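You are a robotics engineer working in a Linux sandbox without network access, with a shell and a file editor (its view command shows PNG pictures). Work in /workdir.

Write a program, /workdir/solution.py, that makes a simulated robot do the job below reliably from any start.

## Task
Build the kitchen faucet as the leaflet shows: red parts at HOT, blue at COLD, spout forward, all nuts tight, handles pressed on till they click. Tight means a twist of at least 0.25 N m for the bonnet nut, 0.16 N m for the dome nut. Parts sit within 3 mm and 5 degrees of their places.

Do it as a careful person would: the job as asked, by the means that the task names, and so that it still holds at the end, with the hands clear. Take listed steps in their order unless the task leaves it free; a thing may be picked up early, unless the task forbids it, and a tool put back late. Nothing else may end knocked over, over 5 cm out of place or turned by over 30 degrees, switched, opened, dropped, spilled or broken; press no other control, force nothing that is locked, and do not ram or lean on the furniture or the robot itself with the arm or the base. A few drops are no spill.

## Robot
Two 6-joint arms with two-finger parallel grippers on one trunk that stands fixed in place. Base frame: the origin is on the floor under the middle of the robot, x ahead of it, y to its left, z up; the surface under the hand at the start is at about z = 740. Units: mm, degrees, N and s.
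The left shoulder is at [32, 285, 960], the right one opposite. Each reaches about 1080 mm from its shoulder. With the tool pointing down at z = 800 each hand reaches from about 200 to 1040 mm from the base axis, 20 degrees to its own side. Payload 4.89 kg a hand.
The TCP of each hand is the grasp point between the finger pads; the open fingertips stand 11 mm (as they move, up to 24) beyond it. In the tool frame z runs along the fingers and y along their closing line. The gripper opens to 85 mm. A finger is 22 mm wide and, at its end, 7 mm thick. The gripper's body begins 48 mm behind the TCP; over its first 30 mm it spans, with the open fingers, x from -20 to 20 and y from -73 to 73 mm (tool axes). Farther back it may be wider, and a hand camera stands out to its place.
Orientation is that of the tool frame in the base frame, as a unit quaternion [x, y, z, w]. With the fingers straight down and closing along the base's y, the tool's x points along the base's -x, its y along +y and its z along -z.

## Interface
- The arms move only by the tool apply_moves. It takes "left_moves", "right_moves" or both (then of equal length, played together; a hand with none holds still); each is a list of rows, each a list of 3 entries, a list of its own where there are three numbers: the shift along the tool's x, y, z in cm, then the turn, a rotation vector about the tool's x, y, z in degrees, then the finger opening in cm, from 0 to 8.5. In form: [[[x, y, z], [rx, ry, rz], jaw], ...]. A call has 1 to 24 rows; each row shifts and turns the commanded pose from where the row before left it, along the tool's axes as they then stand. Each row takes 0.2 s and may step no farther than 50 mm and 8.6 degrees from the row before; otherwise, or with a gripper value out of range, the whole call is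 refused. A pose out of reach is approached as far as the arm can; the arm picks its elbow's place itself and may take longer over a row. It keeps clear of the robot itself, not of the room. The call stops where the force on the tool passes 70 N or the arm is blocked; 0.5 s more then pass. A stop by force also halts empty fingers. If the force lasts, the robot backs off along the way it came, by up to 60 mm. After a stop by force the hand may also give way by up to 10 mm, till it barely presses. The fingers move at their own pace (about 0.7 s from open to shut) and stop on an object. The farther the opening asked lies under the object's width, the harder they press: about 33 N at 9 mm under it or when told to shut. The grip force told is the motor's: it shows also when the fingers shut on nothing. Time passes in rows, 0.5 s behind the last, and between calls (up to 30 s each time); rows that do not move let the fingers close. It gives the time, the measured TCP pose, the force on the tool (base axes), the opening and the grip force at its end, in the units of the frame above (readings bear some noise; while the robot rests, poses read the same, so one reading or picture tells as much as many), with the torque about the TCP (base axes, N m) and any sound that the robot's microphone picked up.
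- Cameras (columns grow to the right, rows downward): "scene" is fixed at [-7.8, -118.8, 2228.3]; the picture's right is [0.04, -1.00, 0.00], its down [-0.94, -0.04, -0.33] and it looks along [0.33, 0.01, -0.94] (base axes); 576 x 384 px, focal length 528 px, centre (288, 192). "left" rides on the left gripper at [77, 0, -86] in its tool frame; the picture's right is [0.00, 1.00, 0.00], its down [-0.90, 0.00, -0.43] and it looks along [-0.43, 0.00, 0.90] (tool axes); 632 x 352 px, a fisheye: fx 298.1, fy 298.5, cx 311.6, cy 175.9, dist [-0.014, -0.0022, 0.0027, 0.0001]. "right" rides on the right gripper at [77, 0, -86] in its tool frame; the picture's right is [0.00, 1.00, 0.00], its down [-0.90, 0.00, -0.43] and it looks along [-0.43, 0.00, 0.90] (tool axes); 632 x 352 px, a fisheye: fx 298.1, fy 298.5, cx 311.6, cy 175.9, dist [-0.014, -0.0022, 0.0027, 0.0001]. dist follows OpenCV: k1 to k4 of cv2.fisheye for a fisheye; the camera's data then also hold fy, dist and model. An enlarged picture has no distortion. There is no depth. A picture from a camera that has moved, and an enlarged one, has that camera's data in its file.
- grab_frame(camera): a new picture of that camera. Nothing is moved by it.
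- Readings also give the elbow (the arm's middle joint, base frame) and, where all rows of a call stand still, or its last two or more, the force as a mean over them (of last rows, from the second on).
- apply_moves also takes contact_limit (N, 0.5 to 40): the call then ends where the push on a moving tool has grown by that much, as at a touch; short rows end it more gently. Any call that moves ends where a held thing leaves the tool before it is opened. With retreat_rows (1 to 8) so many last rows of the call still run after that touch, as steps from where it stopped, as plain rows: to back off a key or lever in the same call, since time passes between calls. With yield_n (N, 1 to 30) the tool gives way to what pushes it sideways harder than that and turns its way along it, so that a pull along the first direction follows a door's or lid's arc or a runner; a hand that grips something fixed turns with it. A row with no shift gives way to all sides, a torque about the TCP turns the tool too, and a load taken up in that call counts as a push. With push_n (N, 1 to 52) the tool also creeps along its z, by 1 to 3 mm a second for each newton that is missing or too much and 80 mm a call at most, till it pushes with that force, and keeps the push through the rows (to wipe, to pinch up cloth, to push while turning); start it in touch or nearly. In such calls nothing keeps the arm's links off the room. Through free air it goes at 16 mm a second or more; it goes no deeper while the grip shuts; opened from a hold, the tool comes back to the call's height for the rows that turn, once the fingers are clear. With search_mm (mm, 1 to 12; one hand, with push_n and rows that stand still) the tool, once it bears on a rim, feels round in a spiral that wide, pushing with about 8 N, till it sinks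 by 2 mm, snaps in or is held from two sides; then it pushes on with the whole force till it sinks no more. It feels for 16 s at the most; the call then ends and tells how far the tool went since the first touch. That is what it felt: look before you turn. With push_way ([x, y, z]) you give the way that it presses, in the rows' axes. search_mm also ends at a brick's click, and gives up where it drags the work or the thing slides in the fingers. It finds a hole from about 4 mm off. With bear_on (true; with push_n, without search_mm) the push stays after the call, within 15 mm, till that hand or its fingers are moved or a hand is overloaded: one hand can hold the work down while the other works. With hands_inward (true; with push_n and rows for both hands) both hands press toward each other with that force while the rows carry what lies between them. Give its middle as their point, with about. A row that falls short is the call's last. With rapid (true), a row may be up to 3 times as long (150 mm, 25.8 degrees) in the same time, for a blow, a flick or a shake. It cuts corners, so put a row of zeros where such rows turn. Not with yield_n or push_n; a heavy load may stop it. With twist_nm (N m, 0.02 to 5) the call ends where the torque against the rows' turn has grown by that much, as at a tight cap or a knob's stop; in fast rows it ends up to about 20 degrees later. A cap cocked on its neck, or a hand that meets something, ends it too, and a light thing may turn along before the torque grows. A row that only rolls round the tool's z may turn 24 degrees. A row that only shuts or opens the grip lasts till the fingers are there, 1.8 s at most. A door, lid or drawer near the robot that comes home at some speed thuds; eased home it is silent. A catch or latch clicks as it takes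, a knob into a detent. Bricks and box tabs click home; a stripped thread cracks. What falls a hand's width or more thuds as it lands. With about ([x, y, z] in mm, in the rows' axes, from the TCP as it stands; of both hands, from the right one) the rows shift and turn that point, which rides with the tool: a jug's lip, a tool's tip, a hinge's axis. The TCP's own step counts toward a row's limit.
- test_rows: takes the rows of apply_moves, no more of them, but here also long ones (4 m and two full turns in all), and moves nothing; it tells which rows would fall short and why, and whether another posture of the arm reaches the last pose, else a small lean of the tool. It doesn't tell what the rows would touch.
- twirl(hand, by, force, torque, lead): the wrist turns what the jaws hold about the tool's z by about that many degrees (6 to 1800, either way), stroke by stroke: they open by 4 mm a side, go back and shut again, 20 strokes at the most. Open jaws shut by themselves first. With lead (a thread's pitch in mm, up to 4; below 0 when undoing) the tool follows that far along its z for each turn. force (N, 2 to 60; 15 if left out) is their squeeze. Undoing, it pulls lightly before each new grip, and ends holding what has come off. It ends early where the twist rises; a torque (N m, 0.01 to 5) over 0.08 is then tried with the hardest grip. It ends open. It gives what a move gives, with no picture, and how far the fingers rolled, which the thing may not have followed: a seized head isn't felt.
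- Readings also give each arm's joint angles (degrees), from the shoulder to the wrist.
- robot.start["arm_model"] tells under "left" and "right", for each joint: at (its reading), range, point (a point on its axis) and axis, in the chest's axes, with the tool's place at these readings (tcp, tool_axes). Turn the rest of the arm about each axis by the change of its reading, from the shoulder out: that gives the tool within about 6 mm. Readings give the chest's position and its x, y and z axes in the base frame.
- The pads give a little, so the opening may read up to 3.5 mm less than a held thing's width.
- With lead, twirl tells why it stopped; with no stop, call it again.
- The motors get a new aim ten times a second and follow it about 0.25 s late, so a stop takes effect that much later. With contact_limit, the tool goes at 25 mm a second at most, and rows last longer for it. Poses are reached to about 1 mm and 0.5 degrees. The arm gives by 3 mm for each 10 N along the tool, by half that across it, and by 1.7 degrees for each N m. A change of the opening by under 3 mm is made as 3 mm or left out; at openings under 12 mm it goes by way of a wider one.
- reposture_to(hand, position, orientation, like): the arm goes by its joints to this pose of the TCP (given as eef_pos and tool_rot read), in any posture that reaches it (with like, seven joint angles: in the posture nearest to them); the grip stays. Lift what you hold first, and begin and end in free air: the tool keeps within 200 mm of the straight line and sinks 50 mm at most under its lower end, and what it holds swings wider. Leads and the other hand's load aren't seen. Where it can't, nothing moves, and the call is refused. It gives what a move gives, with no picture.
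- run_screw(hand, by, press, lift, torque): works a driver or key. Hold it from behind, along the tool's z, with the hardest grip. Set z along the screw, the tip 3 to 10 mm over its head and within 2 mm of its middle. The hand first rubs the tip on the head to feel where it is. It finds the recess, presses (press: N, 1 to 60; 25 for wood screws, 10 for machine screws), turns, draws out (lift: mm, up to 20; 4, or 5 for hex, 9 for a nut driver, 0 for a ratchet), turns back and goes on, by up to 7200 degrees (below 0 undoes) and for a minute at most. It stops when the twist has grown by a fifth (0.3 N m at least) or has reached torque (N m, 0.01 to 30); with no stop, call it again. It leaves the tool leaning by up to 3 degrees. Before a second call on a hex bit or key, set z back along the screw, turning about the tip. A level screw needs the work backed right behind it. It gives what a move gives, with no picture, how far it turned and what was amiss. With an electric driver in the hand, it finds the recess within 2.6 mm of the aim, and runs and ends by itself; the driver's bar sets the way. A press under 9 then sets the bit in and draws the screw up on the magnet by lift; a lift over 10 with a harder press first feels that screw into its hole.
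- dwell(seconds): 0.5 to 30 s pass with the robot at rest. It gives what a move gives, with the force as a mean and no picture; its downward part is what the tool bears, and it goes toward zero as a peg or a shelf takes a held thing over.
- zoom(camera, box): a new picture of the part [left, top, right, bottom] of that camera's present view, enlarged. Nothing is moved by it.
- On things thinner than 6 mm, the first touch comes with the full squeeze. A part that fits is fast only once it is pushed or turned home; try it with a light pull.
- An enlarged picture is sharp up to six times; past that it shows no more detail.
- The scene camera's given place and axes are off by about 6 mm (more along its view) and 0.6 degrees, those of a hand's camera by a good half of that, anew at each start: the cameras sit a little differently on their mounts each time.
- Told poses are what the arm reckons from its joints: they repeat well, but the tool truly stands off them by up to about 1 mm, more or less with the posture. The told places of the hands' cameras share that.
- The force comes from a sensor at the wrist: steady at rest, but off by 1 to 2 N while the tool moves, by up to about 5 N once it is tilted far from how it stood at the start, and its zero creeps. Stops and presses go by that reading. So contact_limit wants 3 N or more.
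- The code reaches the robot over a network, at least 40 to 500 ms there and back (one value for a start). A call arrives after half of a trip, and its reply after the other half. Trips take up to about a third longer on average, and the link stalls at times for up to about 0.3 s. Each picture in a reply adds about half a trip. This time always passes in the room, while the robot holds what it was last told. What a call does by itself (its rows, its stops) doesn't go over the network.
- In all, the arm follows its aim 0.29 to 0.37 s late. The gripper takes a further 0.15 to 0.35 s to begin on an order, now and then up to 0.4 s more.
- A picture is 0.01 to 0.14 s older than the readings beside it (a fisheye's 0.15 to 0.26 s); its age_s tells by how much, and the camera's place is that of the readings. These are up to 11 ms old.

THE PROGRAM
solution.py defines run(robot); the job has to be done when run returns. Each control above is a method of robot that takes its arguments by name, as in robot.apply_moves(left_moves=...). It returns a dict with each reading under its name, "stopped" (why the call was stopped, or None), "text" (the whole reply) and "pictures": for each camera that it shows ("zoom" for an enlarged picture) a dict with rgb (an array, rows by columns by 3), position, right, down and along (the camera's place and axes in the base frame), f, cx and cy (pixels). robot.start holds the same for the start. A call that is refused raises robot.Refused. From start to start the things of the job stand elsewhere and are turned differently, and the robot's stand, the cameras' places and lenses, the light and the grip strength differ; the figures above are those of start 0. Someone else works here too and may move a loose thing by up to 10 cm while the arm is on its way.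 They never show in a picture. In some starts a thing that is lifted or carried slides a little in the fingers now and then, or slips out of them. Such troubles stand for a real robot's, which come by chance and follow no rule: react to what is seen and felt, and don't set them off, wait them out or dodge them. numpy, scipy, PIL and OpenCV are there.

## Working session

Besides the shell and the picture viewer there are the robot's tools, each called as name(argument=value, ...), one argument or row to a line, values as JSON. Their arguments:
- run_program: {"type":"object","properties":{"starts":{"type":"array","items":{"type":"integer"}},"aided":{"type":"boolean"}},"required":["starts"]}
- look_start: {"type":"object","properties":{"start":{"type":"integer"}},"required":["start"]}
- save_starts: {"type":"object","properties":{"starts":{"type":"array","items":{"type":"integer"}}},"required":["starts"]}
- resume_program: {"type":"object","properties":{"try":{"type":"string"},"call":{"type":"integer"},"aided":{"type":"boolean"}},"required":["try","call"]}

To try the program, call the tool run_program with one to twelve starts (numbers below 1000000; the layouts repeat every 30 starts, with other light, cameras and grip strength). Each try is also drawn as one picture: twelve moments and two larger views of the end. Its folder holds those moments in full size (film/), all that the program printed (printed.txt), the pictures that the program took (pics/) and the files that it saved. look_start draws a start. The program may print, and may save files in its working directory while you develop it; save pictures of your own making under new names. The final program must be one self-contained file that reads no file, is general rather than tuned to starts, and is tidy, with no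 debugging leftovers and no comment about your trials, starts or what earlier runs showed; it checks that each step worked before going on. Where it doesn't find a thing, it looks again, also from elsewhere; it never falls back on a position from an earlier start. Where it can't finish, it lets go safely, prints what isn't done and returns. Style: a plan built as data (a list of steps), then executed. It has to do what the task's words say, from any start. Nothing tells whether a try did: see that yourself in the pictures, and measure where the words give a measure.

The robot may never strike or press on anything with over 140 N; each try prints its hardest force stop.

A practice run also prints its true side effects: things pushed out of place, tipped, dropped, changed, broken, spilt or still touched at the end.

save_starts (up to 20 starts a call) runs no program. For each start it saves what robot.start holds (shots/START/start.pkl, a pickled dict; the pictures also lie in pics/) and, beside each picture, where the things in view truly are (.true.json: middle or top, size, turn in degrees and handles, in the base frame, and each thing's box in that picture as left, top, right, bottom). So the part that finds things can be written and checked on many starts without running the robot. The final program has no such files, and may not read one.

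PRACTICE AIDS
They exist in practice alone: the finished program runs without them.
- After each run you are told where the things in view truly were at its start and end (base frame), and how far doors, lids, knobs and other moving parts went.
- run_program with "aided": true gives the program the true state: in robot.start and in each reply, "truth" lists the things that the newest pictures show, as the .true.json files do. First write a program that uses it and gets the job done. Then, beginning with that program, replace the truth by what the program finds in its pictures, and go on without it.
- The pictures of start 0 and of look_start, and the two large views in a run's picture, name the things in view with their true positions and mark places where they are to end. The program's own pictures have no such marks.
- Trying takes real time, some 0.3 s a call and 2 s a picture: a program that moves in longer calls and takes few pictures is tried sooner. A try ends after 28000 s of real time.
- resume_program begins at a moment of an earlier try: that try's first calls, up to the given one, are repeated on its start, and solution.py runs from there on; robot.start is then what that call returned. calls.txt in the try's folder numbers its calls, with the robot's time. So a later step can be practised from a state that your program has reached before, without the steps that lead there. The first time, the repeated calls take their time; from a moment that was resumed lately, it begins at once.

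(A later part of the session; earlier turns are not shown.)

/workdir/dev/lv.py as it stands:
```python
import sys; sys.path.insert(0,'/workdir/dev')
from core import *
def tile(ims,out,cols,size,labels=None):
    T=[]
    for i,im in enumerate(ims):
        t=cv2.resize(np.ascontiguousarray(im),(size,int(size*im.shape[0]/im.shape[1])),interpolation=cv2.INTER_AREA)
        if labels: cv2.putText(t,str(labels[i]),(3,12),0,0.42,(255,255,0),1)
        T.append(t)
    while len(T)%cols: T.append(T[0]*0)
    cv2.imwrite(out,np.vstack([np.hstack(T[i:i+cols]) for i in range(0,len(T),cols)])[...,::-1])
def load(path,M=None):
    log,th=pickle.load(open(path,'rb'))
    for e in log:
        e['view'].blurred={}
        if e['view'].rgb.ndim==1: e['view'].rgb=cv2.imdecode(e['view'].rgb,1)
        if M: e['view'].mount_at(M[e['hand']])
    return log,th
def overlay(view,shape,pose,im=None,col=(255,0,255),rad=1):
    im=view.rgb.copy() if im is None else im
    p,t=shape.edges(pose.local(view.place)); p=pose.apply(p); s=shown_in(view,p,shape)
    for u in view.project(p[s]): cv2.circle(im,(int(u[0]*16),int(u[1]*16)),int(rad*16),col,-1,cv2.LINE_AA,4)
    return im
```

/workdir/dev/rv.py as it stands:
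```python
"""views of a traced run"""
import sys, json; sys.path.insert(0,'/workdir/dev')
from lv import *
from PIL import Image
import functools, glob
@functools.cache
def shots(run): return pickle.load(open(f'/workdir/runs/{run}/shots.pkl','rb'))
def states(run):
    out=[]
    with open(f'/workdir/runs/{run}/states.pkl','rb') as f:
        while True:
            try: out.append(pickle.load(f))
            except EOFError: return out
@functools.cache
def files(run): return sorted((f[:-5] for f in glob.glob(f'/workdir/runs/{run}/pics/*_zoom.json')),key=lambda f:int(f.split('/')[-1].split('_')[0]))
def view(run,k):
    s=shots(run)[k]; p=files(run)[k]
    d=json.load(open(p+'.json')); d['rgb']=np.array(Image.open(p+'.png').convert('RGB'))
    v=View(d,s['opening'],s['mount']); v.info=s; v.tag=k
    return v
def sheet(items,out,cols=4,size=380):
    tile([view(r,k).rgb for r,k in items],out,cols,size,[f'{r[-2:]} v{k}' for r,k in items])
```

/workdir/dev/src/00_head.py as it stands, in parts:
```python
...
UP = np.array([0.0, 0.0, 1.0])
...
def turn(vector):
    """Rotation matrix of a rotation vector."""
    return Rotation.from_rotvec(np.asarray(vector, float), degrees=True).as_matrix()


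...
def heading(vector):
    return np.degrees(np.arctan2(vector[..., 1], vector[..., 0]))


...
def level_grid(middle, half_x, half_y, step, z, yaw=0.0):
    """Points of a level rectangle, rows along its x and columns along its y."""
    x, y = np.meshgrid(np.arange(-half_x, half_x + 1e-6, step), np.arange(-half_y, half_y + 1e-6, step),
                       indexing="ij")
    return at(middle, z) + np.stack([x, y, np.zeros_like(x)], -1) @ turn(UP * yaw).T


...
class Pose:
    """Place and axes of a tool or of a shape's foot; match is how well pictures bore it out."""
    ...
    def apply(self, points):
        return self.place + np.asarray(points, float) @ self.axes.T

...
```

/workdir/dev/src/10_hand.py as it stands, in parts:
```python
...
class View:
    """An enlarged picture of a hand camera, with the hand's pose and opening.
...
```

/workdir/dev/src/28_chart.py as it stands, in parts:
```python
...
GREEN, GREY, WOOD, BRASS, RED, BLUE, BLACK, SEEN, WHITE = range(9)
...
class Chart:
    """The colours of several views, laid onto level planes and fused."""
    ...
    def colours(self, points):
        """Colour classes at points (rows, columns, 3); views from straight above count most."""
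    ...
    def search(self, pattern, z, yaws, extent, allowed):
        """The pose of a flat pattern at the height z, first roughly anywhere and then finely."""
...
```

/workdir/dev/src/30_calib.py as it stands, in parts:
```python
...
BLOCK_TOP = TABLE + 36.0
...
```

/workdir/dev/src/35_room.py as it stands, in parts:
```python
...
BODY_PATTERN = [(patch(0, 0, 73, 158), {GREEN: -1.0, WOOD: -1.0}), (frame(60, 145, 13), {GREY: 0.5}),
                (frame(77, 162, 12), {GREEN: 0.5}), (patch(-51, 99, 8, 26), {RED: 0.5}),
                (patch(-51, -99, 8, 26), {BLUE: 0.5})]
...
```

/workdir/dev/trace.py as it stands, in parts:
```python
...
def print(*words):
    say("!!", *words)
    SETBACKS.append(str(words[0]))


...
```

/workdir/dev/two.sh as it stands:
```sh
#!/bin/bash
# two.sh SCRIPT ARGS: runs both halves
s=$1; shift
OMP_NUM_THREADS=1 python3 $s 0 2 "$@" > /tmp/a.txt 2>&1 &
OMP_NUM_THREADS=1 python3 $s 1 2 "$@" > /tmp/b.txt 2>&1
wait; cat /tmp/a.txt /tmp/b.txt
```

View /workdir/runs/032_start20/film.png

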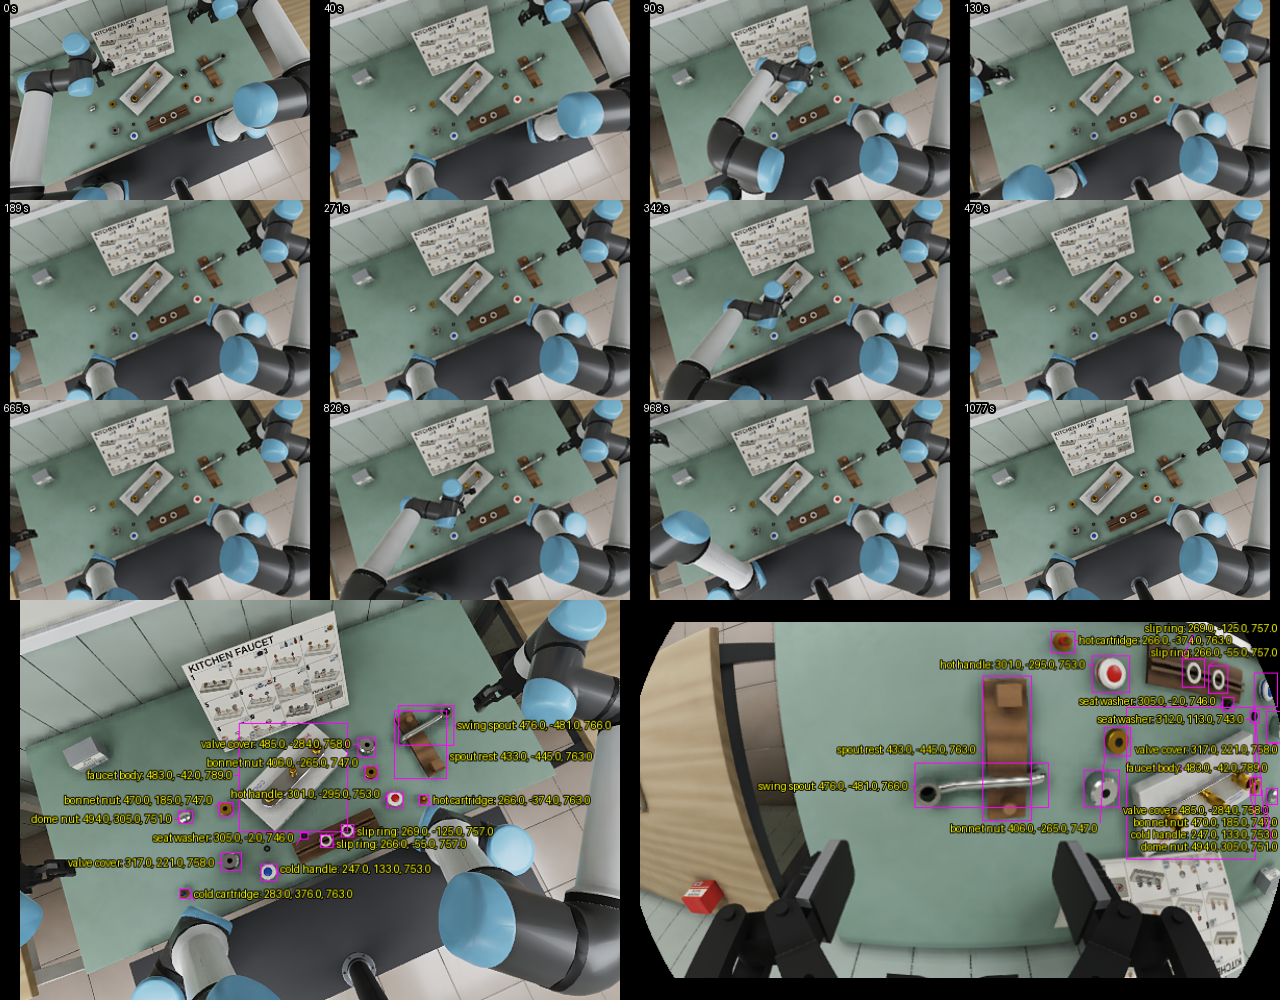

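```bash
cd /workdir; cat > dev/t_front.py <<'EOF'
import sys,re,os; sys.path.insert(0,'/workdir/dev')
from rv import *
def first_views(run):
    out=[]
    for p in files(run)[:12]:
        d=json.load(open(p+'.json')); d['rgb']=np.array(Image.open(p+'.png').convert('RGB'))
        out.append(View(d,85.0,np.zeros(6)))
    return out
if __name__=='__main__':
  runs=sorted(d.split('/')[-2] for d in glob.glob('/workdir/runs/03[0-2]_*/pics')+glob.glob('/workdir/runs/02[56]_*/pics'))
  for run in runs[int(sys.argv[1])::int(sys.argv[2])]:
    C=Chart(first_views(run))
    p=C.search(BODY_PATTERN,BLOCK_TOP,(-90,84),196,lambda g:g[...,0]>250)
    s=[]
    for q in (p,Pose(p.place,turn(UP*180)@p.axes)):
        y=heading(q.axes[:,0])
        s.append([float(C.colours(level_grid(q.apply([-51,side,0]),12,32,1.0,BLOCK_TOP,y))[...,c].mean()) for side,c in ((99,RED),(-99,BLUE))])
    print(run,p.place[:2],f'{heading(p.axes[:,0]):.0f} m {p.match:.2f}',np.round(np.array(s)*100,1).tolist(),flush=True)
EOF
time dev/two.sh dev/t_front.py
```

```text
025_start67 [498.  98.] 3 m 0.95 [[1.5, 3.0], [0.0, 0.0]]
025_start69 [478.  16.] -1 m 1.03 [[9.6, 3.6], [0.0, 0.0]]
025_start71 [530. -48.] -1 m 1.15 [[14.6, 11.2], [0.0, 0.0]]
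025_start94 [600. -30.] 3 m 1.17 [[15.0, 7.1], [0.0, 0.0]]
026_start126 [734.  12.] -12 m 1.15 [[11.5, 11.2], [0.0, 0.0]]
026_start75 [516.  98.] 0 m 1.01 [[6.7, 6.3], [0.0, 0.0]]
026_start77 [608.  52.] 11 m 1.16 [[14.9, 11.6], [0.0, 0.0]]
026_start79 [540.  20.] -5 m 1.06 [[14.6, 4.3], [0.0, 0.0]]
030_start136 [492.  32.] -5 m 1.07 [[9.2, 5.8], [0.0, 0.0]]
030_start138 [524. 146.] 6 m 1.03 [[10.3, 8.3], [0.0, 0.0]]
030_start150 [550.  -8.] -2 m 1.19 [[14.6, 13.6], [0.0, 0.0]]
030_start152 [546.  68.] 0 m 1.15 [[15.7, 13.6], [0.0, 0.0]]
031_start154 [598. -30.] 3 m 1.10 [[9.6, 8.1], [0.0, 0.0]]
031_start159 [474.  16.] -1 m 1.16 [[14.1, 10.4], [0.0, 0.0]]
031_start161 [530. -50.] 0 m 1.06 [[13.2, 12.1], [0.0, 0.0]]
031_start163 [492. -24.] 1 m 1.15 [[11.9, 11.0], [0.0, 0.0]]
032_start20 [480. -40.] 24 m 0.90 [[0.0, 0.0], [10.8, 11.3]]
032_start22 [570.   8.] -9 m 1.09 [[10.8, 11.4], [0.0, 0.0]]
032_start24 [536. 110.] 3 m 1.05 [[9.4, 9.7], [0.0, 0.0]]
025_start68 [700.  14.] 5 m 1.08 [[12.6, 2.0], [0.0, 0.0]]
025_start70 [542.  16.] -4 m 1.02 [[11.0, 2.9], [0.0, 0.0]]
025_start73 [496. -18.] 0 m 1.11 [[11.2, 10.0], [0.0, 0.0]]
025_start96 [732.   8.] -12 m 1.12 [[15.3, 5.8], [0.0, 0.0]]
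026_start74 [504.  18.] 13 m 1.10 [[10.9, 9.5], [0.0, 0.0]]
026_start76 [486.  30.] -5 m 1.14 [[11.5, 10.8], [0.0, 0.0]]
026_start78 [524. 146.] 6 m 1.04 [[11.1, 10.8], [0.0, 0.0]]
026_start99 [474.  16.] -4 m 0.98 [[5.8, 2.9], [0.0, 0.0]]
030_start137 [608.  50.] 12 m 1.13 [[14.5, 6.5], [0.0, 0.0]]
030_start139 [542.  18.] -7 m 1.00 [[4.3, 5.3], [0.0, 0.0]]
030_start151 [516. 100.] 0 m 1.13 [[15.8, 10.1], [0.0, 0.0]]
030_start153 [508. -50.] -1 m 1.09 [[8.6, 11.0], [0.0, 0.0]]
031_start155 [460. -12.] 3 m 1.06 [[7.8, 5.4], [0.0, 0.0]]
031_start160 [548.  12.] -3 m 1.01 [[2.3, 8.6], [0.0, 0.0]]
031_start162 [506. -44.] -9 m 1.12 [[12.1, 8.6], [0.0, 0.0]]
031_start164 [506.  16.] 13 m 0.97 [[4.6, 0.8], [0.0, 0.0]]
032_start21 [502. -32.] 0 m 1.12 [[10.8, 10.7], [0.0, 0.0]]
032_start23 [540. -84.] 5 m 1.16 [[15.7, 13.5], [0.0, 0.0]]
real	0m37.104s
user	1m9.703s
sys	0m1.001s
```

look_start(
  start=20,
)

```text
time_s: 0.0
left_eef_pos: [542.4, 141.4, 1047.3]
left_tool_rot: [0.0, 1.0, 0.0, 0.0]
left_wrist_force: [0.0, 0.0, 0.0]
left_ft_torque: [0.0, 0.0, 0.0]
left_opening: 85.2
left_grasp_force: 0.0
left_joint angles: [16.1, 8.0, 0.0, 95.5, 103.6, 90.0, 16.1]
left_elbow: [114.9, 397.0, 1381.0]
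right_eef_pos: [618.3, -396.7, 1065.2]
right_tool_rot: [-0.001, 1.0, 0.0, 0.0]
right_wrist_force: [0.0, 0.0, 0.0]
right_ft_torque: [0.0, 0.0, 0.0]
right_opening: 85.2
right_grasp_force: 0.0
right_joint angles: [-11.5, 7.8, 0.0, 93.0, 100.8, 90.0, -11.5]
right_elbow: [118.1, -424.8, 1381.0]
chest position: [-0.1, 0.1, 960.0]
chest axes: [[1.0, 0.0, 0.0], [0.0, 1.0, 0.0], [0.0, 0.0, 1.0]]
pictures: runs/033_start20/pics/000_scene.png, runs/033_start20/pics/000_right.png, runs/033_start20/pics/000_left.png
```

```bash
cd /workdir; ls; ls runs | tail -20; cat dev/src/28_chart.py dev/src/30_calib.py dev/src/35_room.py
```

```text
dev
pics
runs
shots
solution.py
start0
t1.py
t2.py
t3.py
t4.py
tools_show.py
030_start138
030_start139
030_start150
030_start151
030_start152
030_start153
031_start154
031_start155
031_start159
031_start160
031_start161
031_start162
031_start163
031_start164
032_start20
032_start21
032_start22
032_start23
032_start24
033_start20


# ---------------------------------------------------------------- the chart of the table

GREEN, GREY, WOOD, BRASS, RED, BLUE, BLACK, SEEN, WHITE = range(9)


def chroma(rgb):
    """Redness, blueness and lightness on a logarithmic scale."""
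    red, green, blue = np.moveaxis(np.log(rgb + np.float32(6)), -1, 0)
    return np.stack([red - green, blue - green, green], -1)


def tints(rgb):
    """For each paint, which pixels of a close view may show it."""
    red, blue, light = np.moveaxis(chroma(rgb), -1, 0)
    grey = (red < 0.4) & (np.abs(blue) < 0.35)
    return {BRASS: (blue < -0.3) & (red < 0.7), RED: red > 0.35, BLUE: blue > 0.22, GREY: grey,
            BLACK: grey & (light < 4.3), WHITE: grey & (light > 4.6) & (red > -0.17)}


def colour_classes(view):
    """How far each pixel belongs to each colour, in 255ths, judged against the green table round it."""
    seen = unhidden(view)
    values = chroma(cv2.GaussianBlur(view.rgb, (0, 0), 0.6))
    table = np.median(values[(values[..., 0] < -0.07) & (values[..., 2] > 3.8) & (seen > 0)], axis=0)
    values = values - table
    red, blue, light = np.moveaxis(values, -1, 0)
    for _ in range(2):
        bare = (seen * (red + blue < 0.08) * (np.abs(red - blue) < 0.25) * (light > -1.0)).astype(np.float32)
        nearby = cv2.stackBlur(np.dstack([bare[..., None] * values, bare]), (121, 121))
        red, blue, light = np.moveaxis(values - nearby[..., :3] / (nearby[..., 3:] + 0.02), -1, 0)
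    plain = ramp(red - blue, 0.5, 0.36) * ramp(blue, 0.35, 0.25)
    classes = [
        ramp(red + blue, 0.11, 0.06) * plain,
        ramp(red + blue, 0.06, 0.11) * plain * ramp(light, -1.0, -0.7),
        ramp(red - blue, 0.36, 0.5) * ramp(red, 0.9, 0.7) * ramp(blue, -0.7, -0.5),
        ramp(blue, -0.5, -0.8) * ramp(red, 1.1, 0.8),
        ramp(red, 0.65, 0.9),
        ramp(blue, 0.25, 0.45),
        ramp(red + blue, 0.02, 0.1) * plain * ramp(light, -0.55, -0.9),
        np.ones_like(light)]
    return np.stack([(255 * share).astype(np.uint8) * seen for share in classes], -1)


def unhidden(view):
    """A mask of the pixels that the gripper leaves free."""
    mask = np.ones(view.rgb.shape[:2], np.uint8)
    for low, high in finger_boxes(view.opening):
        corners = np.array(list(itertools.product(*zip(np.maximum(low - 3, [-99, -99, -70]), high + 3))))
        pixels = view.project(view.tool_place + corners @ view.tool_axes.T)
        cv2.fillConvexPoly(mask, cv2.convexHull(np.clip(pixels, -9000, 9000).astype(np.int32)), 0)
    return mask


def band(inner, outer):
    return lambda x, y: (np.hypot(x, y) >= inner) & (np.hypot(x, y) <= outer)


def patch(middle_x, middle_y, half_x, half_y):
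    return lambda x, y: (np.abs(x - middle_x) <= half_x) & (np.abs(y - middle_y) <= half_y)


def frame(half_x, half_y, width):
    outer, inner = patch(0, 0, half_x + width, half_y + width), patch(0, 0, half_x, half_y)
    return lambda x, y: outer(x, y) & ~inner(x, y)


class Chart:
    """The colours of several views, laid onto level planes and fused."""

    def __init__(self, views):
        self.views = views
        self.classes = [colour_classes(view) for view in views]

    def colours(self, points):
        """Colour classes at points (rows, columns, 3); views from straight above count most."""
        total = np.zeros(points.shape[:2] + (SEEN + 1,), np.float32)
        for view, classes in zip(self.views, self.classes):
            pixels = view.project(points).astype(np.float32)
            weight = np.exp(-np.linalg.norm((points - view.place)[..., :2], axis=-1) / 45).astype(np.float32)
            for first in (0, 4):
                total[..., first:first + 4] += weight[..., None] * cv2.remap(
                    classes[..., first:first + 4], pixels[..., 0], pixels[..., 1], cv2.INTER_LINEAR)
        return total / np.maximum(total[..., SEEN:], 2e-3)

    def search(self, pattern, z, yaws, extent, allowed):
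        """The pose of a flat pattern at the height z, first roughly anywhere and then finely."""
        middle, half, step, spin = at([600, 0], z), (500, 720), 6.0, 6.0
        for _ in range(2):
            grid = level_grid(middle, *half, step, z)
            colours = self.colours(grid)
            barred, best = ~allowed(grid), None
            for yaw in np.arange(yaws[0], yaws[1] + 0.1, spin):
                scores = correlate(colours, pattern, step, extent, yaw) - barred
                if best is None or scores.max() > best.match:
                    best = Pose(grid.reshape(-1, 3)[scores.argmax()], turn(UP * yaw), float(scores.max()))
            yaw = heading(best.axes[:, 0])
            middle, half, step, spin, yaws = best.place, (extent + 14,) * 2, 2.0, 1.0, (yaw - 5, yaw + 5)
        return best


def correlate(colours, pattern, step, extent, yaw=0.0):
    """Scores a pattern, a list of (region, {colour: weight}), at every point of a grid."""
    half = step * np.ceil(extent / step)
    x, y, _ = np.moveaxis(level_grid([0, 0], half, half, step, 0.0, -yaw), -1, 0)
    kernels = {}
    for region, weights in pattern:
        inside = region(x, y).astype(np.float32)
        for colour, weight in weights.items():
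            kernels[colour] = kernels.get(colour, 0) + inside * (weight / max(float(inside.sum()), 1.0))
    return sum(cv2.filter2D(colours[..., colour], -1, kernel, borderType=cv2.BORDER_CONSTANT)
               for colour, kernel in kernels.items())


# ---------------------------------------------------------------- camera calibration

BLOCK_TOP = TABLE + 36.0
WORDS = {"HOT": np.float32([1.0, -1.3, 0.3]), "COLD": np.float32([-1.0, 0.0, 1.0])}


def letters(view, word, place, yaw):
    """Pixels of the middles of a word's letters in reading order, or None."""
    step = 0.2
    grid = level_grid(place, 22, 52, step, BLOCK_TOP, yaw)
    patch = sample(view.rgb, view.project(grid)).astype(np.float32)
    patch /= np.percentile(patch, 70, axis=(0, 1))
    ink = cv2.GaussianBlur(patch @ WORDS[word], (0, 0), 1.0)
    ink -= np.median(ink)
    inked = (ink > 0.5 * cv2.dilate(ink, np.ones((17, 17)))) & (ink > 0.35 * np.percentile(ink, 97.5))
    count, labels, stats, middles = cv2.connectedComponentsWithStats(inked.astype(np.uint8))
    found = [k for k in range(1, count) if 25 < stats[k, cv2.CC_STAT_AREA] * step ** 2 < 200
             and 10 < stats[k, cv2.CC_STAT_HEIGHT] * step < 25]
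    if len(found) != len(word):
        return None
    found.sort(key=lambda k: -middles[k, 0])
    return view.project(np.array([grid[labels == k].mean(0) for k in found]))


def solve_mount(sightings):
    """The camera's mount that makes the sightings (view, word, pixels) of the letters agree."""
    def errors(mount):
        for view, _, _ in sightings:
            view.mount_at(mount)
        places = [(word, view.on_level(pixels, BLOCK_TOP)[:, :2]) for view, word, pixels in sightings]
        return [(place - np.mean([p for w, p in places if w == word], 0)).ravel() for word, place in places]

    def misfit(mount):
        return np.concatenate(errors(mount) + [mount * [0.02, 0.02, 0.01, 0.2, 0.2, 0.2]])

    while len(sightings) >= 6:
        mount = least_squares(misfit, least_squares(misfit, np.zeros(6)).x, loss="soft_l1", f_scale=0.2).x
        spreads = [np.sqrt(np.mean(error ** 2)) for error in errors(mount)]
        if max(spreads) < 0.5:
            return mount
        sightings = [sighting for sighting, spread in zip(sightings, spreads) if spread < max(spreads)]
    raise Setback("the letters on the body are not seen well enough")


# ---------------------------------------------------------------- what stands where

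@dataclass(frozen=True, eq=False)
class Part:
    """A kind of part.

    walls: width, lowest and highest level of each wall that may be gripped; it is mounted by the first.
    bite: the fingertips' level in a straight grip.
    pattern: its colours from above, at the given level.
    paint: for each of its colours, circles (radius, height) that bear it.
    """
    name: str
    shape: Shape
    count: int
    walls: list
    bite: float
    level: float
    pattern: list
    paint: dict
    reversible: bool = False

    @property
    def width(self):
        return self.walls[0][0]


def coloured_parts(word, colour):
    return (Part(word + " handle", HANDLE, 1, [(45.0, 6, 22)], 8.0, 26,
                 [(band(0, 10), {colour: 1.0}), (band(15, 21), {GREY: 0.2, GREEN: -0.5, BRASS: -1.5})],
                 {colour: [(4, 26), (9, 26), (22.5, 14)], GREY: [(15, 26), (9, 0), (17, 6)]}),
            Part(word + " cartridge", CARTRIDGE, 1, [(14.0, 17, 31), (20.0, 1.5, 14)], 20.0, 26,
                 [(band(0, 7), {colour: 1.1}), (band(0, 14), {BRASS: 0.6, GREY: -0.6}), (band(19, 24), {BRASS: -1.0})],
                 {colour: [(5, 0), (10, 7), (7, 21), (7, 28)], BRASS: [(13.5, 15.5), (11, 17), (4, 38), (1.5, 45)]}))


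HOT_HANDLE, HOT_CARTRIDGE = coloured_parts("hot", RED)
COLD_HANDLE, COLD_CARTRIDGE = coloured_parts("cold", BLUE)
BONNET_NUT = Part("bonnet nut", BONNET, 2, [(39.0, 0, 14)], 4.0, 16,
                  [(band(10, 18), {BRASS: 1.0}), (band(0, 6), {RED: -0.5, BLUE: -0.5}), (band(24, 28), {BRASS: -1.0})],
                  {BRASS: [(11, 15), (16, 15), (19.5, 7), (15.1, 7), (12, 13.5)]})
VALVE_COVER = Part("valve cover", COVER, 2, [(49.4, 0, 31)], 15.0, 34,
                   [(band(10, 17), {GREY: 0.4, BLACK: 0.3}), (band(19, 24), {GREY: 0.5, BLACK: 0.4}),
                    (band(0, 6), {BLACK: 0.2}), (band(33, 39), {GREEN: 0.8, WOOD: 0.8}), (band(0, 9), {SEEN: -0.8})],
                   {GREY: [(11, 35.5), (17, 35.5), (24.7, 16), (15, 30.4)]})
DOME_NUT = Part("dome nut", DOME, 1, [(36.0, 0, 16)], 4.0, 16,
                [(band(0, 8), {GREY: 0.5, BLACK: 0.3}), (band(9, 16), {GREY: 0.5, BLACK: 0.3}),
                 (band(21, 27), {GREY: -1.0})],
                {GREY: [(4, 22.7), (11, 21.4), (18, 8), (15, 0)]})
SLIP_RING = Part("slip ring", RING, 2, [(36.0, 0, 4)], -0.3, 6,
                 [(band(12.5, 17), {GREY: 1.0}), (band(0, 8), {GREY: -0.7}), (band(21, 26), {GREY: -0.7})],
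                 {WHITE: [(13.5, 4), (16.5, 4), (13.5, 0), (16.5, 0), (18, 2)]}, True)
SEAT_WASHER = Part("seat washer", WASHER, 2, [(19.4, 0, 6)], 1.6, 6,
                   [(band(0, 8), {BLACK: 1.1, GREY: 0.6}), (band(13, 18), {BLACK: -1.0, GREY: -1.0})],
                   {BLACK: [(5.5, 5.9), (8, 5.9), (5.5, 0), (8, 0), (9.7, 3)]}, True)
SWING_SPOUT = Part("swing spout", SPOUT, 1, [(17.9, 0, 0)], 0.0, 45,
                   [(patch(0, 0, 80, 10), {GREY: 1.3}), (patch(0, 28, 80, 6), {GREY: -1.3}),
                    (patch(0, -28, 80, 6), {GREY: -1.3})],
                   {GREY: [(15, 0), (15, 30), (19, 15)]})
TURNED_PARTS = (HOT_HANDLE, COLD_HANDLE, BONNET_NUT, HOT_CARTRIDGE, COLD_CARTRIDGE, SLIP_RING, VALVE_COVER, DOME_NUT,
                SEAT_WASHER)

BODY_PATTERN = [(patch(0, 0, 73, 158), {GREEN: -1.0, WOOD: -1.0}), (frame(60, 145, 13), {GREY: 0.5}),
                (frame(77, 162, 12), {GREEN: 0.5}), (patch(-51, 99, 8, 26), {RED: 0.5}),
                (patch(-51, -99, 8, 26), {BLUE: 0.5})]
BOARD_PATTERN = [(frame(26, 122, 8), {WOOD: 0.5}), (patch(0, 0, 34, 130), {WOOD: 0.5, GREEN: -1.0}),
                 (frame(34, 130, 8), {WOOD: -0.8})]
REST_PATTERN = [(frame(100, 22, 8), {WOOD: 0.5}), (patch(0, 0, 108, 30), {WOOD: 0.5, GREEN: -1.0}),
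                (frame(108, 30, 8), {WOOD: -0.8})]
LEAFLET_PATTERN = [(patch(12, 0, 12, 210), {GREY: 0.5, GREEN: -0.5}), (patch(-8, 0, 8, 210), {GREEN: 0.3, GREY: -0.3}),
                   (patch(12, 220, 12, 10), {GREEN: 0.2}), (patch(12, -220, 12, 10), {GREEN: 0.2})]

SEATS = {"HOT": 100.0, "POST": 0.0, "COLD": -100.0}
DECK = TABLE + 50.0
BLOCKS = {"body": [(0, 0, 75, 160, 36), (0, 0, 30, 130, 50)],
          "board": [(0, 0, 34, 130, 6), (0, 0, 9.5, 130, 15)],
          "rest": [(0, 0, 108, 30, 12), (-87.5, 0, 15, 16, 46), (77.5, 0, 10.5, 10.5, 35)],
          "leaflet": [(97, 0, 97 - 12 * k, 210, 33 * (k + 1)) for k in range(8)]}


@dataclass(eq=False)
class Thing:
    """Something loose where it was seen; part is None where it is not known which."""
    part: Part
    pose: Pose
    shape: Shape = None

    def __post_init__(self):
        self.shape = self.shape or self.part.shape

    @property
    def middle(self):
        return self.pose.apply(self.shape.middle)

    @property
    def top(self):
        return self.pose.place[2] + self.shape.height


@dataclass(frozen=True)
class Fitting:
    """A part on its seat, with the levels of its foot when it is let go and when it is home."""
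    part: Part
    seat: str
    release: float
    home: float


def disc(radius):
    return cv2.getStructuringElement(cv2.MORPH_ELLIPSE, (2 * radius + 1, 2 * radius + 1))


class Terrain:
    """A height map of the table top with a grain of 1 mm."""
    CORNER = np.array([0.0, -900.0])

    def __init__(self, heights=TABLE):
        self.heights = np.array(np.broadcast_to(heights, (1300, 1800)), np.float32)

    def cells(self, points):
        cells = np.clip(points[..., :2] - self.CORNER + 0.5, 0, np.array(self.heights.shape) - 1).astype(int)
        return cells[..., 0], cells[..., 1]

    def under(self, points):
        return self.heights[self.cells(np.asarray(points, float))]

    def add(self, points):
        np.maximum.at(self.heights, self.cells(points), points[..., 2].astype(np.float32))

    def widened(self, margin):
        return Terrain(cv2.dilate(self.heights, disc(margin) if margin < 10 else np.ones((2 * margin + 1,) * 2)))


class Room:
    """The furniture, the loose things and the fittings that are mounted."""

    def __init__(self):
        self.furniture, self.seats, self.loose, self.mounted = {}, {}, [], []
        self.ground, self.inset = Terrain(TABLE + 280), Terrain()

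    def on_seat(self, name, level):
        """The pose of something on a seat, with its x forward."""
        return Pose(at(self.seats[name], level), turn(UP * (heading(self.seats["HOT"] - self.seats["COLD"]) + 90)))

    def fixtures(self):
        bare = [Thing(None, self.on_seat(name, DECK), POST if name == "POST" else VALVE) for name in self.seats]
        return bare + [Thing(fitting.part, self.on_seat(fitting.seat, fitting.home)) for fitting in self.mounted]

    def terrain(self, aside=None):
        terrain = Terrain(self.ground.heights)
        for thing in self.fixtures() + self.loose:
            if thing is not aside:
                terrain.add(thing.pose.apply(thing.shape.surface(0.7)))
        return terrain

    def footing(self, props):
        """The terrain that a loose part may have come to rest on, with some further things as props."""
        terrain = Terrain(self.ground.heights)
        for thing in self.fixtures() + props:
            terrain.add(thing.pose.apply(thing.shape.core.surface(0.7)))
        return terrain

    def bears(self, shape, pose, props):
        """Whether a shape could rest in a pose: on the furniture, a fixture or a prop, and not sunk into it."""
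        def sunk(points):
            return sum(thing.shape.core.contains(thing.pose.local(points)).mean() for thing in self.fixtures() + props)

        points = pose.apply(shape.surface(2.0))
        heights = points[:, 2] - self.ground.under(points)
        floor = TABLE if self.clear_of("body", pose.place, -shape.size) else BLOCK_TOP
        resting = heights.min() < 3 or any(sunk(points - depth * UP) for depth in (1, 2, 3))
        return resting and sunk(points + UP) < 0.12 and points[:, 2].min() > floor - 4

    def fixtures_near(self, place):
        return [thing for thing in self.fixtures() if gap(thing.pose.place, place) < 60]

    def is_fixture(self, thing):
        return any(other.part is thing.part and np.linalg.norm(other.middle - thing.middle) < 6
                   for other in self.fixtures())

    def peak_of(self, seat):
        """The thing that stands highest on a seat."""
        return max(self.fixtures_near(self.seats[seat]), key=lambda thing: thing.top)

    def free_spots(self, near):
        """Bare places on the table, and a map of the distance from all that stands on it or is to."""
        terrain = self.terrain()
        terrain.add(self.on_seat("POST", DECK).apply(SPOUT.surface(3.0)))
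        bare = (terrain.heights < TABLE + 1) & (self.inset.heights > 0)
        clearance = Terrain(cv2.distanceTransform(bare.astype(np.uint8), cv2.DIST_L2, 5))
        spots = level_grid(near, 600, 700, 20.0, TABLE).reshape(-1, 3)
        return spots[clearance.under(spots) > 35], clearance

    def clear_of(self, name, points, margin):
        if name not in self.furniture:
            return np.ones(points.shape[:-1], bool)
        x, y, _ = np.moveaxis(self.furniture[name].local(points), -1, 0)
        middle_x, middle_y, half_x, half_y, _ = BLOCKS[name][0]
        return ~patch(middle_x, middle_y, half_x + margin, half_y + margin)(x, y)

    def read_furniture(self, chart):
        def find(name, pattern, z, yaws, extent, allowed):
            pose = chart.search(pattern, z, yaws, extent, allowed)
            if pose.match > 0.45:
                self.furniture[name] = pose
            elif name == "body":
                raise Setback("the faucet body is not seen")

        find("body", BODY_PATTERN, BLOCK_TOP, (-60, 60), 196, lambda grid: grid[..., 0] > 250)
        self.seats = {name: self.furniture["body"].apply([0.0, y, 0.0]) for name, y in SEATS.items()}
        find("board", BOARD_PATTERN, TABLE + 7, (-90, 84), 146, lambda grid: self.clear_of("body", grid, 20))
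        find("rest", REST_PATTERN, TABLE + 12, (-90, 84), 124, lambda grid: self.clear_of("board", grid, 20))
        find("leaflet", LEAFLET_PATTERN, TABLE, (-48, 48), 232, lambda grid: grid[..., 0] > self.seats["POST"][0])
        self.ground = Terrain()
        for name, pose in self.furniture.items():
            for x, y, half_x, half_y, height in BLOCKS[name]:
                self.ground.add(level_grid(pose.apply([x, y, 0]), half_x, half_y, 0.7, TABLE + height,
                                           heading(pose.axes[:, 0])))
        self.inset = self.table_inset(chart)

    def table_inset(self, chart):
        """A map of the distance from the table's edges and from the bulky things that are no part of the job."""
        def span(shares, start):
            runs, _ = ndimage.label(ndimage.median_filter(shares, 31) > 0.6)
            return runs == runs[start // 4]

        grid, post = level_grid([649, 0], 648, 898, 4.0, TABLE), self.seats["POST"]
        colours = chart.colours(grid)
        bare = (colours[..., GREEN] > 0.5) | (cv2.dilate(self.ground.under(grid), disc(4)) > TABLE)
        row, column = self.ground.cells(post)
        usable = self.clear_of("leaflet", grid, 0) & (grid[..., 0] < post[0] + 330) & (np.abs(grid[..., 1]) < 720)
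        rows = span(bare[:, np.abs(grid[0, :, 1] - post[1]) < 480].mean(1), row) & usable.any(1)
        table = rows[:, None] & span(bare[rows].sum(0) / (colours[rows, :, SEEN].sum(0) + 1), column)
        odd = (cv2.blur(colours[..., GREEN] + colours[..., WOOD], (5, 5)) < 0.5) & self.clear_of("body", grid, 16)
        table &= usable & ~ndimage.binary_opening(table & odd | ~usable, disc(8))
        return Terrain(cv2.resize(4.0 * ndimage.distance_transform_edt(table), self.ground.heights.shape[::-1]))

    def missing(self, part):
        return part.count - sum(fitting.part is part for fitting in self.mounted)

    def read_parts(self, chart):
        """Finds the parts that are still loose, and whatever else lies about."""
        grid = level_grid([600, 0], 480, 700, 2.0, TABLE)
        free = self.inset.under(grid) > 8
        grid[..., 2] = np.minimum(cv2.medianBlur(self.ground.under(grid), 5), DECK)
        grid[..., 2][~self.clear_of("board", grid, 4)] = TABLE + 12
        self.loose = []

        def strike(thing, margin=7.0):
            for point in thing.pose.apply(thing.shape.skeleton):
                free[gap(grid, point) < thing.shape.radius + margin] = False

        def note(thing):
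            self.loose.append(thing)
            strike(thing)

        for fixture in self.fixtures():
            strike(fixture, 17.0)
        if self.missing(SWING_SPOUT) and (pose := self.find_spout(chart)).match > 0.4:
            note(Thing(SWING_SPOUT, pose))
        layers = {level: chart.colours(grid + UP * level) for level in {part.level for part in TURNED_PARTS}}
        for part in TURNED_PARTS:
            scores = correlate(layers[part.level], part.pattern, 2.0, 40)
            for _ in range(self.missing(part)):
                best = np.unravel_index(np.argmax(scores * free), scores.shape)
                if scores[best] * free[best] > 0.45:
                    note(Thing(part, self.standing_at(grid[best], float(scores[best]))))
        for thing in self.loose:
            strike(thing, 12.0)
        colours = layers[6]
        coloured = colours[..., [BRASS, RED, BLUE]].sum(-1) + colours[..., BLACK] * (grid[..., 2] < DECK)
        odd = np.where(self.clear_of("body", grid, 16), colours[..., SEEN] - colours[..., GREEN] - colours[..., WOOD],
                       coloured * ~self.clear_of("body", grid, -4))
        blobs, count = ndimage.label(ndimage.binary_opening((odd > 0.7) & free, np.ones((3, 3))))
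        for blob in (grid[blobs == k + 1] for k in range(count)):
            if 35 < len(blob) < 1000 and self.inset.under(blob).max() > 24:
                note(Thing(None, self.standing_at(blob.mean(0)), WASHER if len(blob) < 120 else BONNET))

    def standing_at(self, place, match=0.0):
        return Pose(at(place, np.percentile(self.ground.under(level_grid(place, 8, 8, 2.0, TABLE)), 70)), match=match)

    def find_spout(self, chart):
        """The spout's pose, sought along the likeliest bars of metal."""
        def allowed(points):
            fresh = np.all([gap(points, bar.place) > 90 for bar in bars], 0)
            return fresh & self.clear_of("body", points, 8) & (self.inset.under(points) > 25)

        def possible(middle):
            return self.inset.under(middle) > 0 and gap(middle, bars[-1].place) < 130 and TABLE < middle[2] < DECK + 50

        bars, poses = [], [Pose(np.zeros(3))]
        while len(bars) < 3 and best_of(poses).match < 0.59:
            bars.append(chart.search(SWING_SPOUT.pattern, TABLE + 40, (-90, 84), 90, allowed))
            poses += [pose for pose in spouts_along(bars[-1], chart) if possible(pose.apply(SPOUT.middle))]
        return best_of(poses)


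def metal_map(view, classes):
    """How far each pixel is grey and streaked, as bright metal is; one half where it is hidden."""
    light = cv2.GaussianBlur(np.log(view.rgb[..., 1] + np.float32(6)), (0, 0), 0.8)
    streaked = ramp(cv2.morphologyEx(light, cv2.MORPH_GRADIENT, disc(3)), 0.0, 0.35)
    return (streaked * (classes[..., GREY] + 0.5 * classes[..., BLACK]) - 0.5 * classes[..., SEEN]) / 255 + 0.5


def spouts_along(bar, chart):
    """Poses of the spout, upright or on its side, that lay its middle line on metal in the views near a bar."""
    near = sorted(zip(chart.views, chart.classes), key=lambda pair: gap(pair[0].place, bar.place))[:5]
    metals = [metal_map(*pair) for pair in near]
    points = np.vstack([SPOUT.skeleton[1:], circle_points([(15.5, 4), (15.5, 26)], 8)])

    def fit(pose, blurred):
        def moved(twist):
            return pose.moved(twist * [1, 1, 1, 0.02, 0.01, 0.01])

        def misfit(twist):
            placed = moved(twist).apply(points)
            return np.concatenate([1 - ndimage.map_coordinates(image, view.project(placed).T[::-1], order=1, cval=0.5)
                                   for (view, _), image in zip(near, blurred)])

        result = least_squares(misfit, np.zeros(6), max_nfev=30)
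        return Pose(moved(result.x).place, moved(result.x).axes, 1 - float(result.fun.mean()))

    stages = [[cv2.GaussianBlur(metal, (0, 0), sigma) for metal in metals] for sigma in (7.0, 3.5, 1.5)]
    for yaw, roll, along in itertools.product((0, 180), (-80, 0, 80), (-25, 25, 75, 125, 175)):
        axes = bar.axes @ turn(UP * yaw) @ turn([roll, 0, 0]) @ turn([0, 12, 0])
        start = Pose(at(bar.place, TABLE + (35 if roll == 0 else 20)) - axes @ [along, 0, 36], axes)
        yield functools.reduce(fit, stages, start)
```

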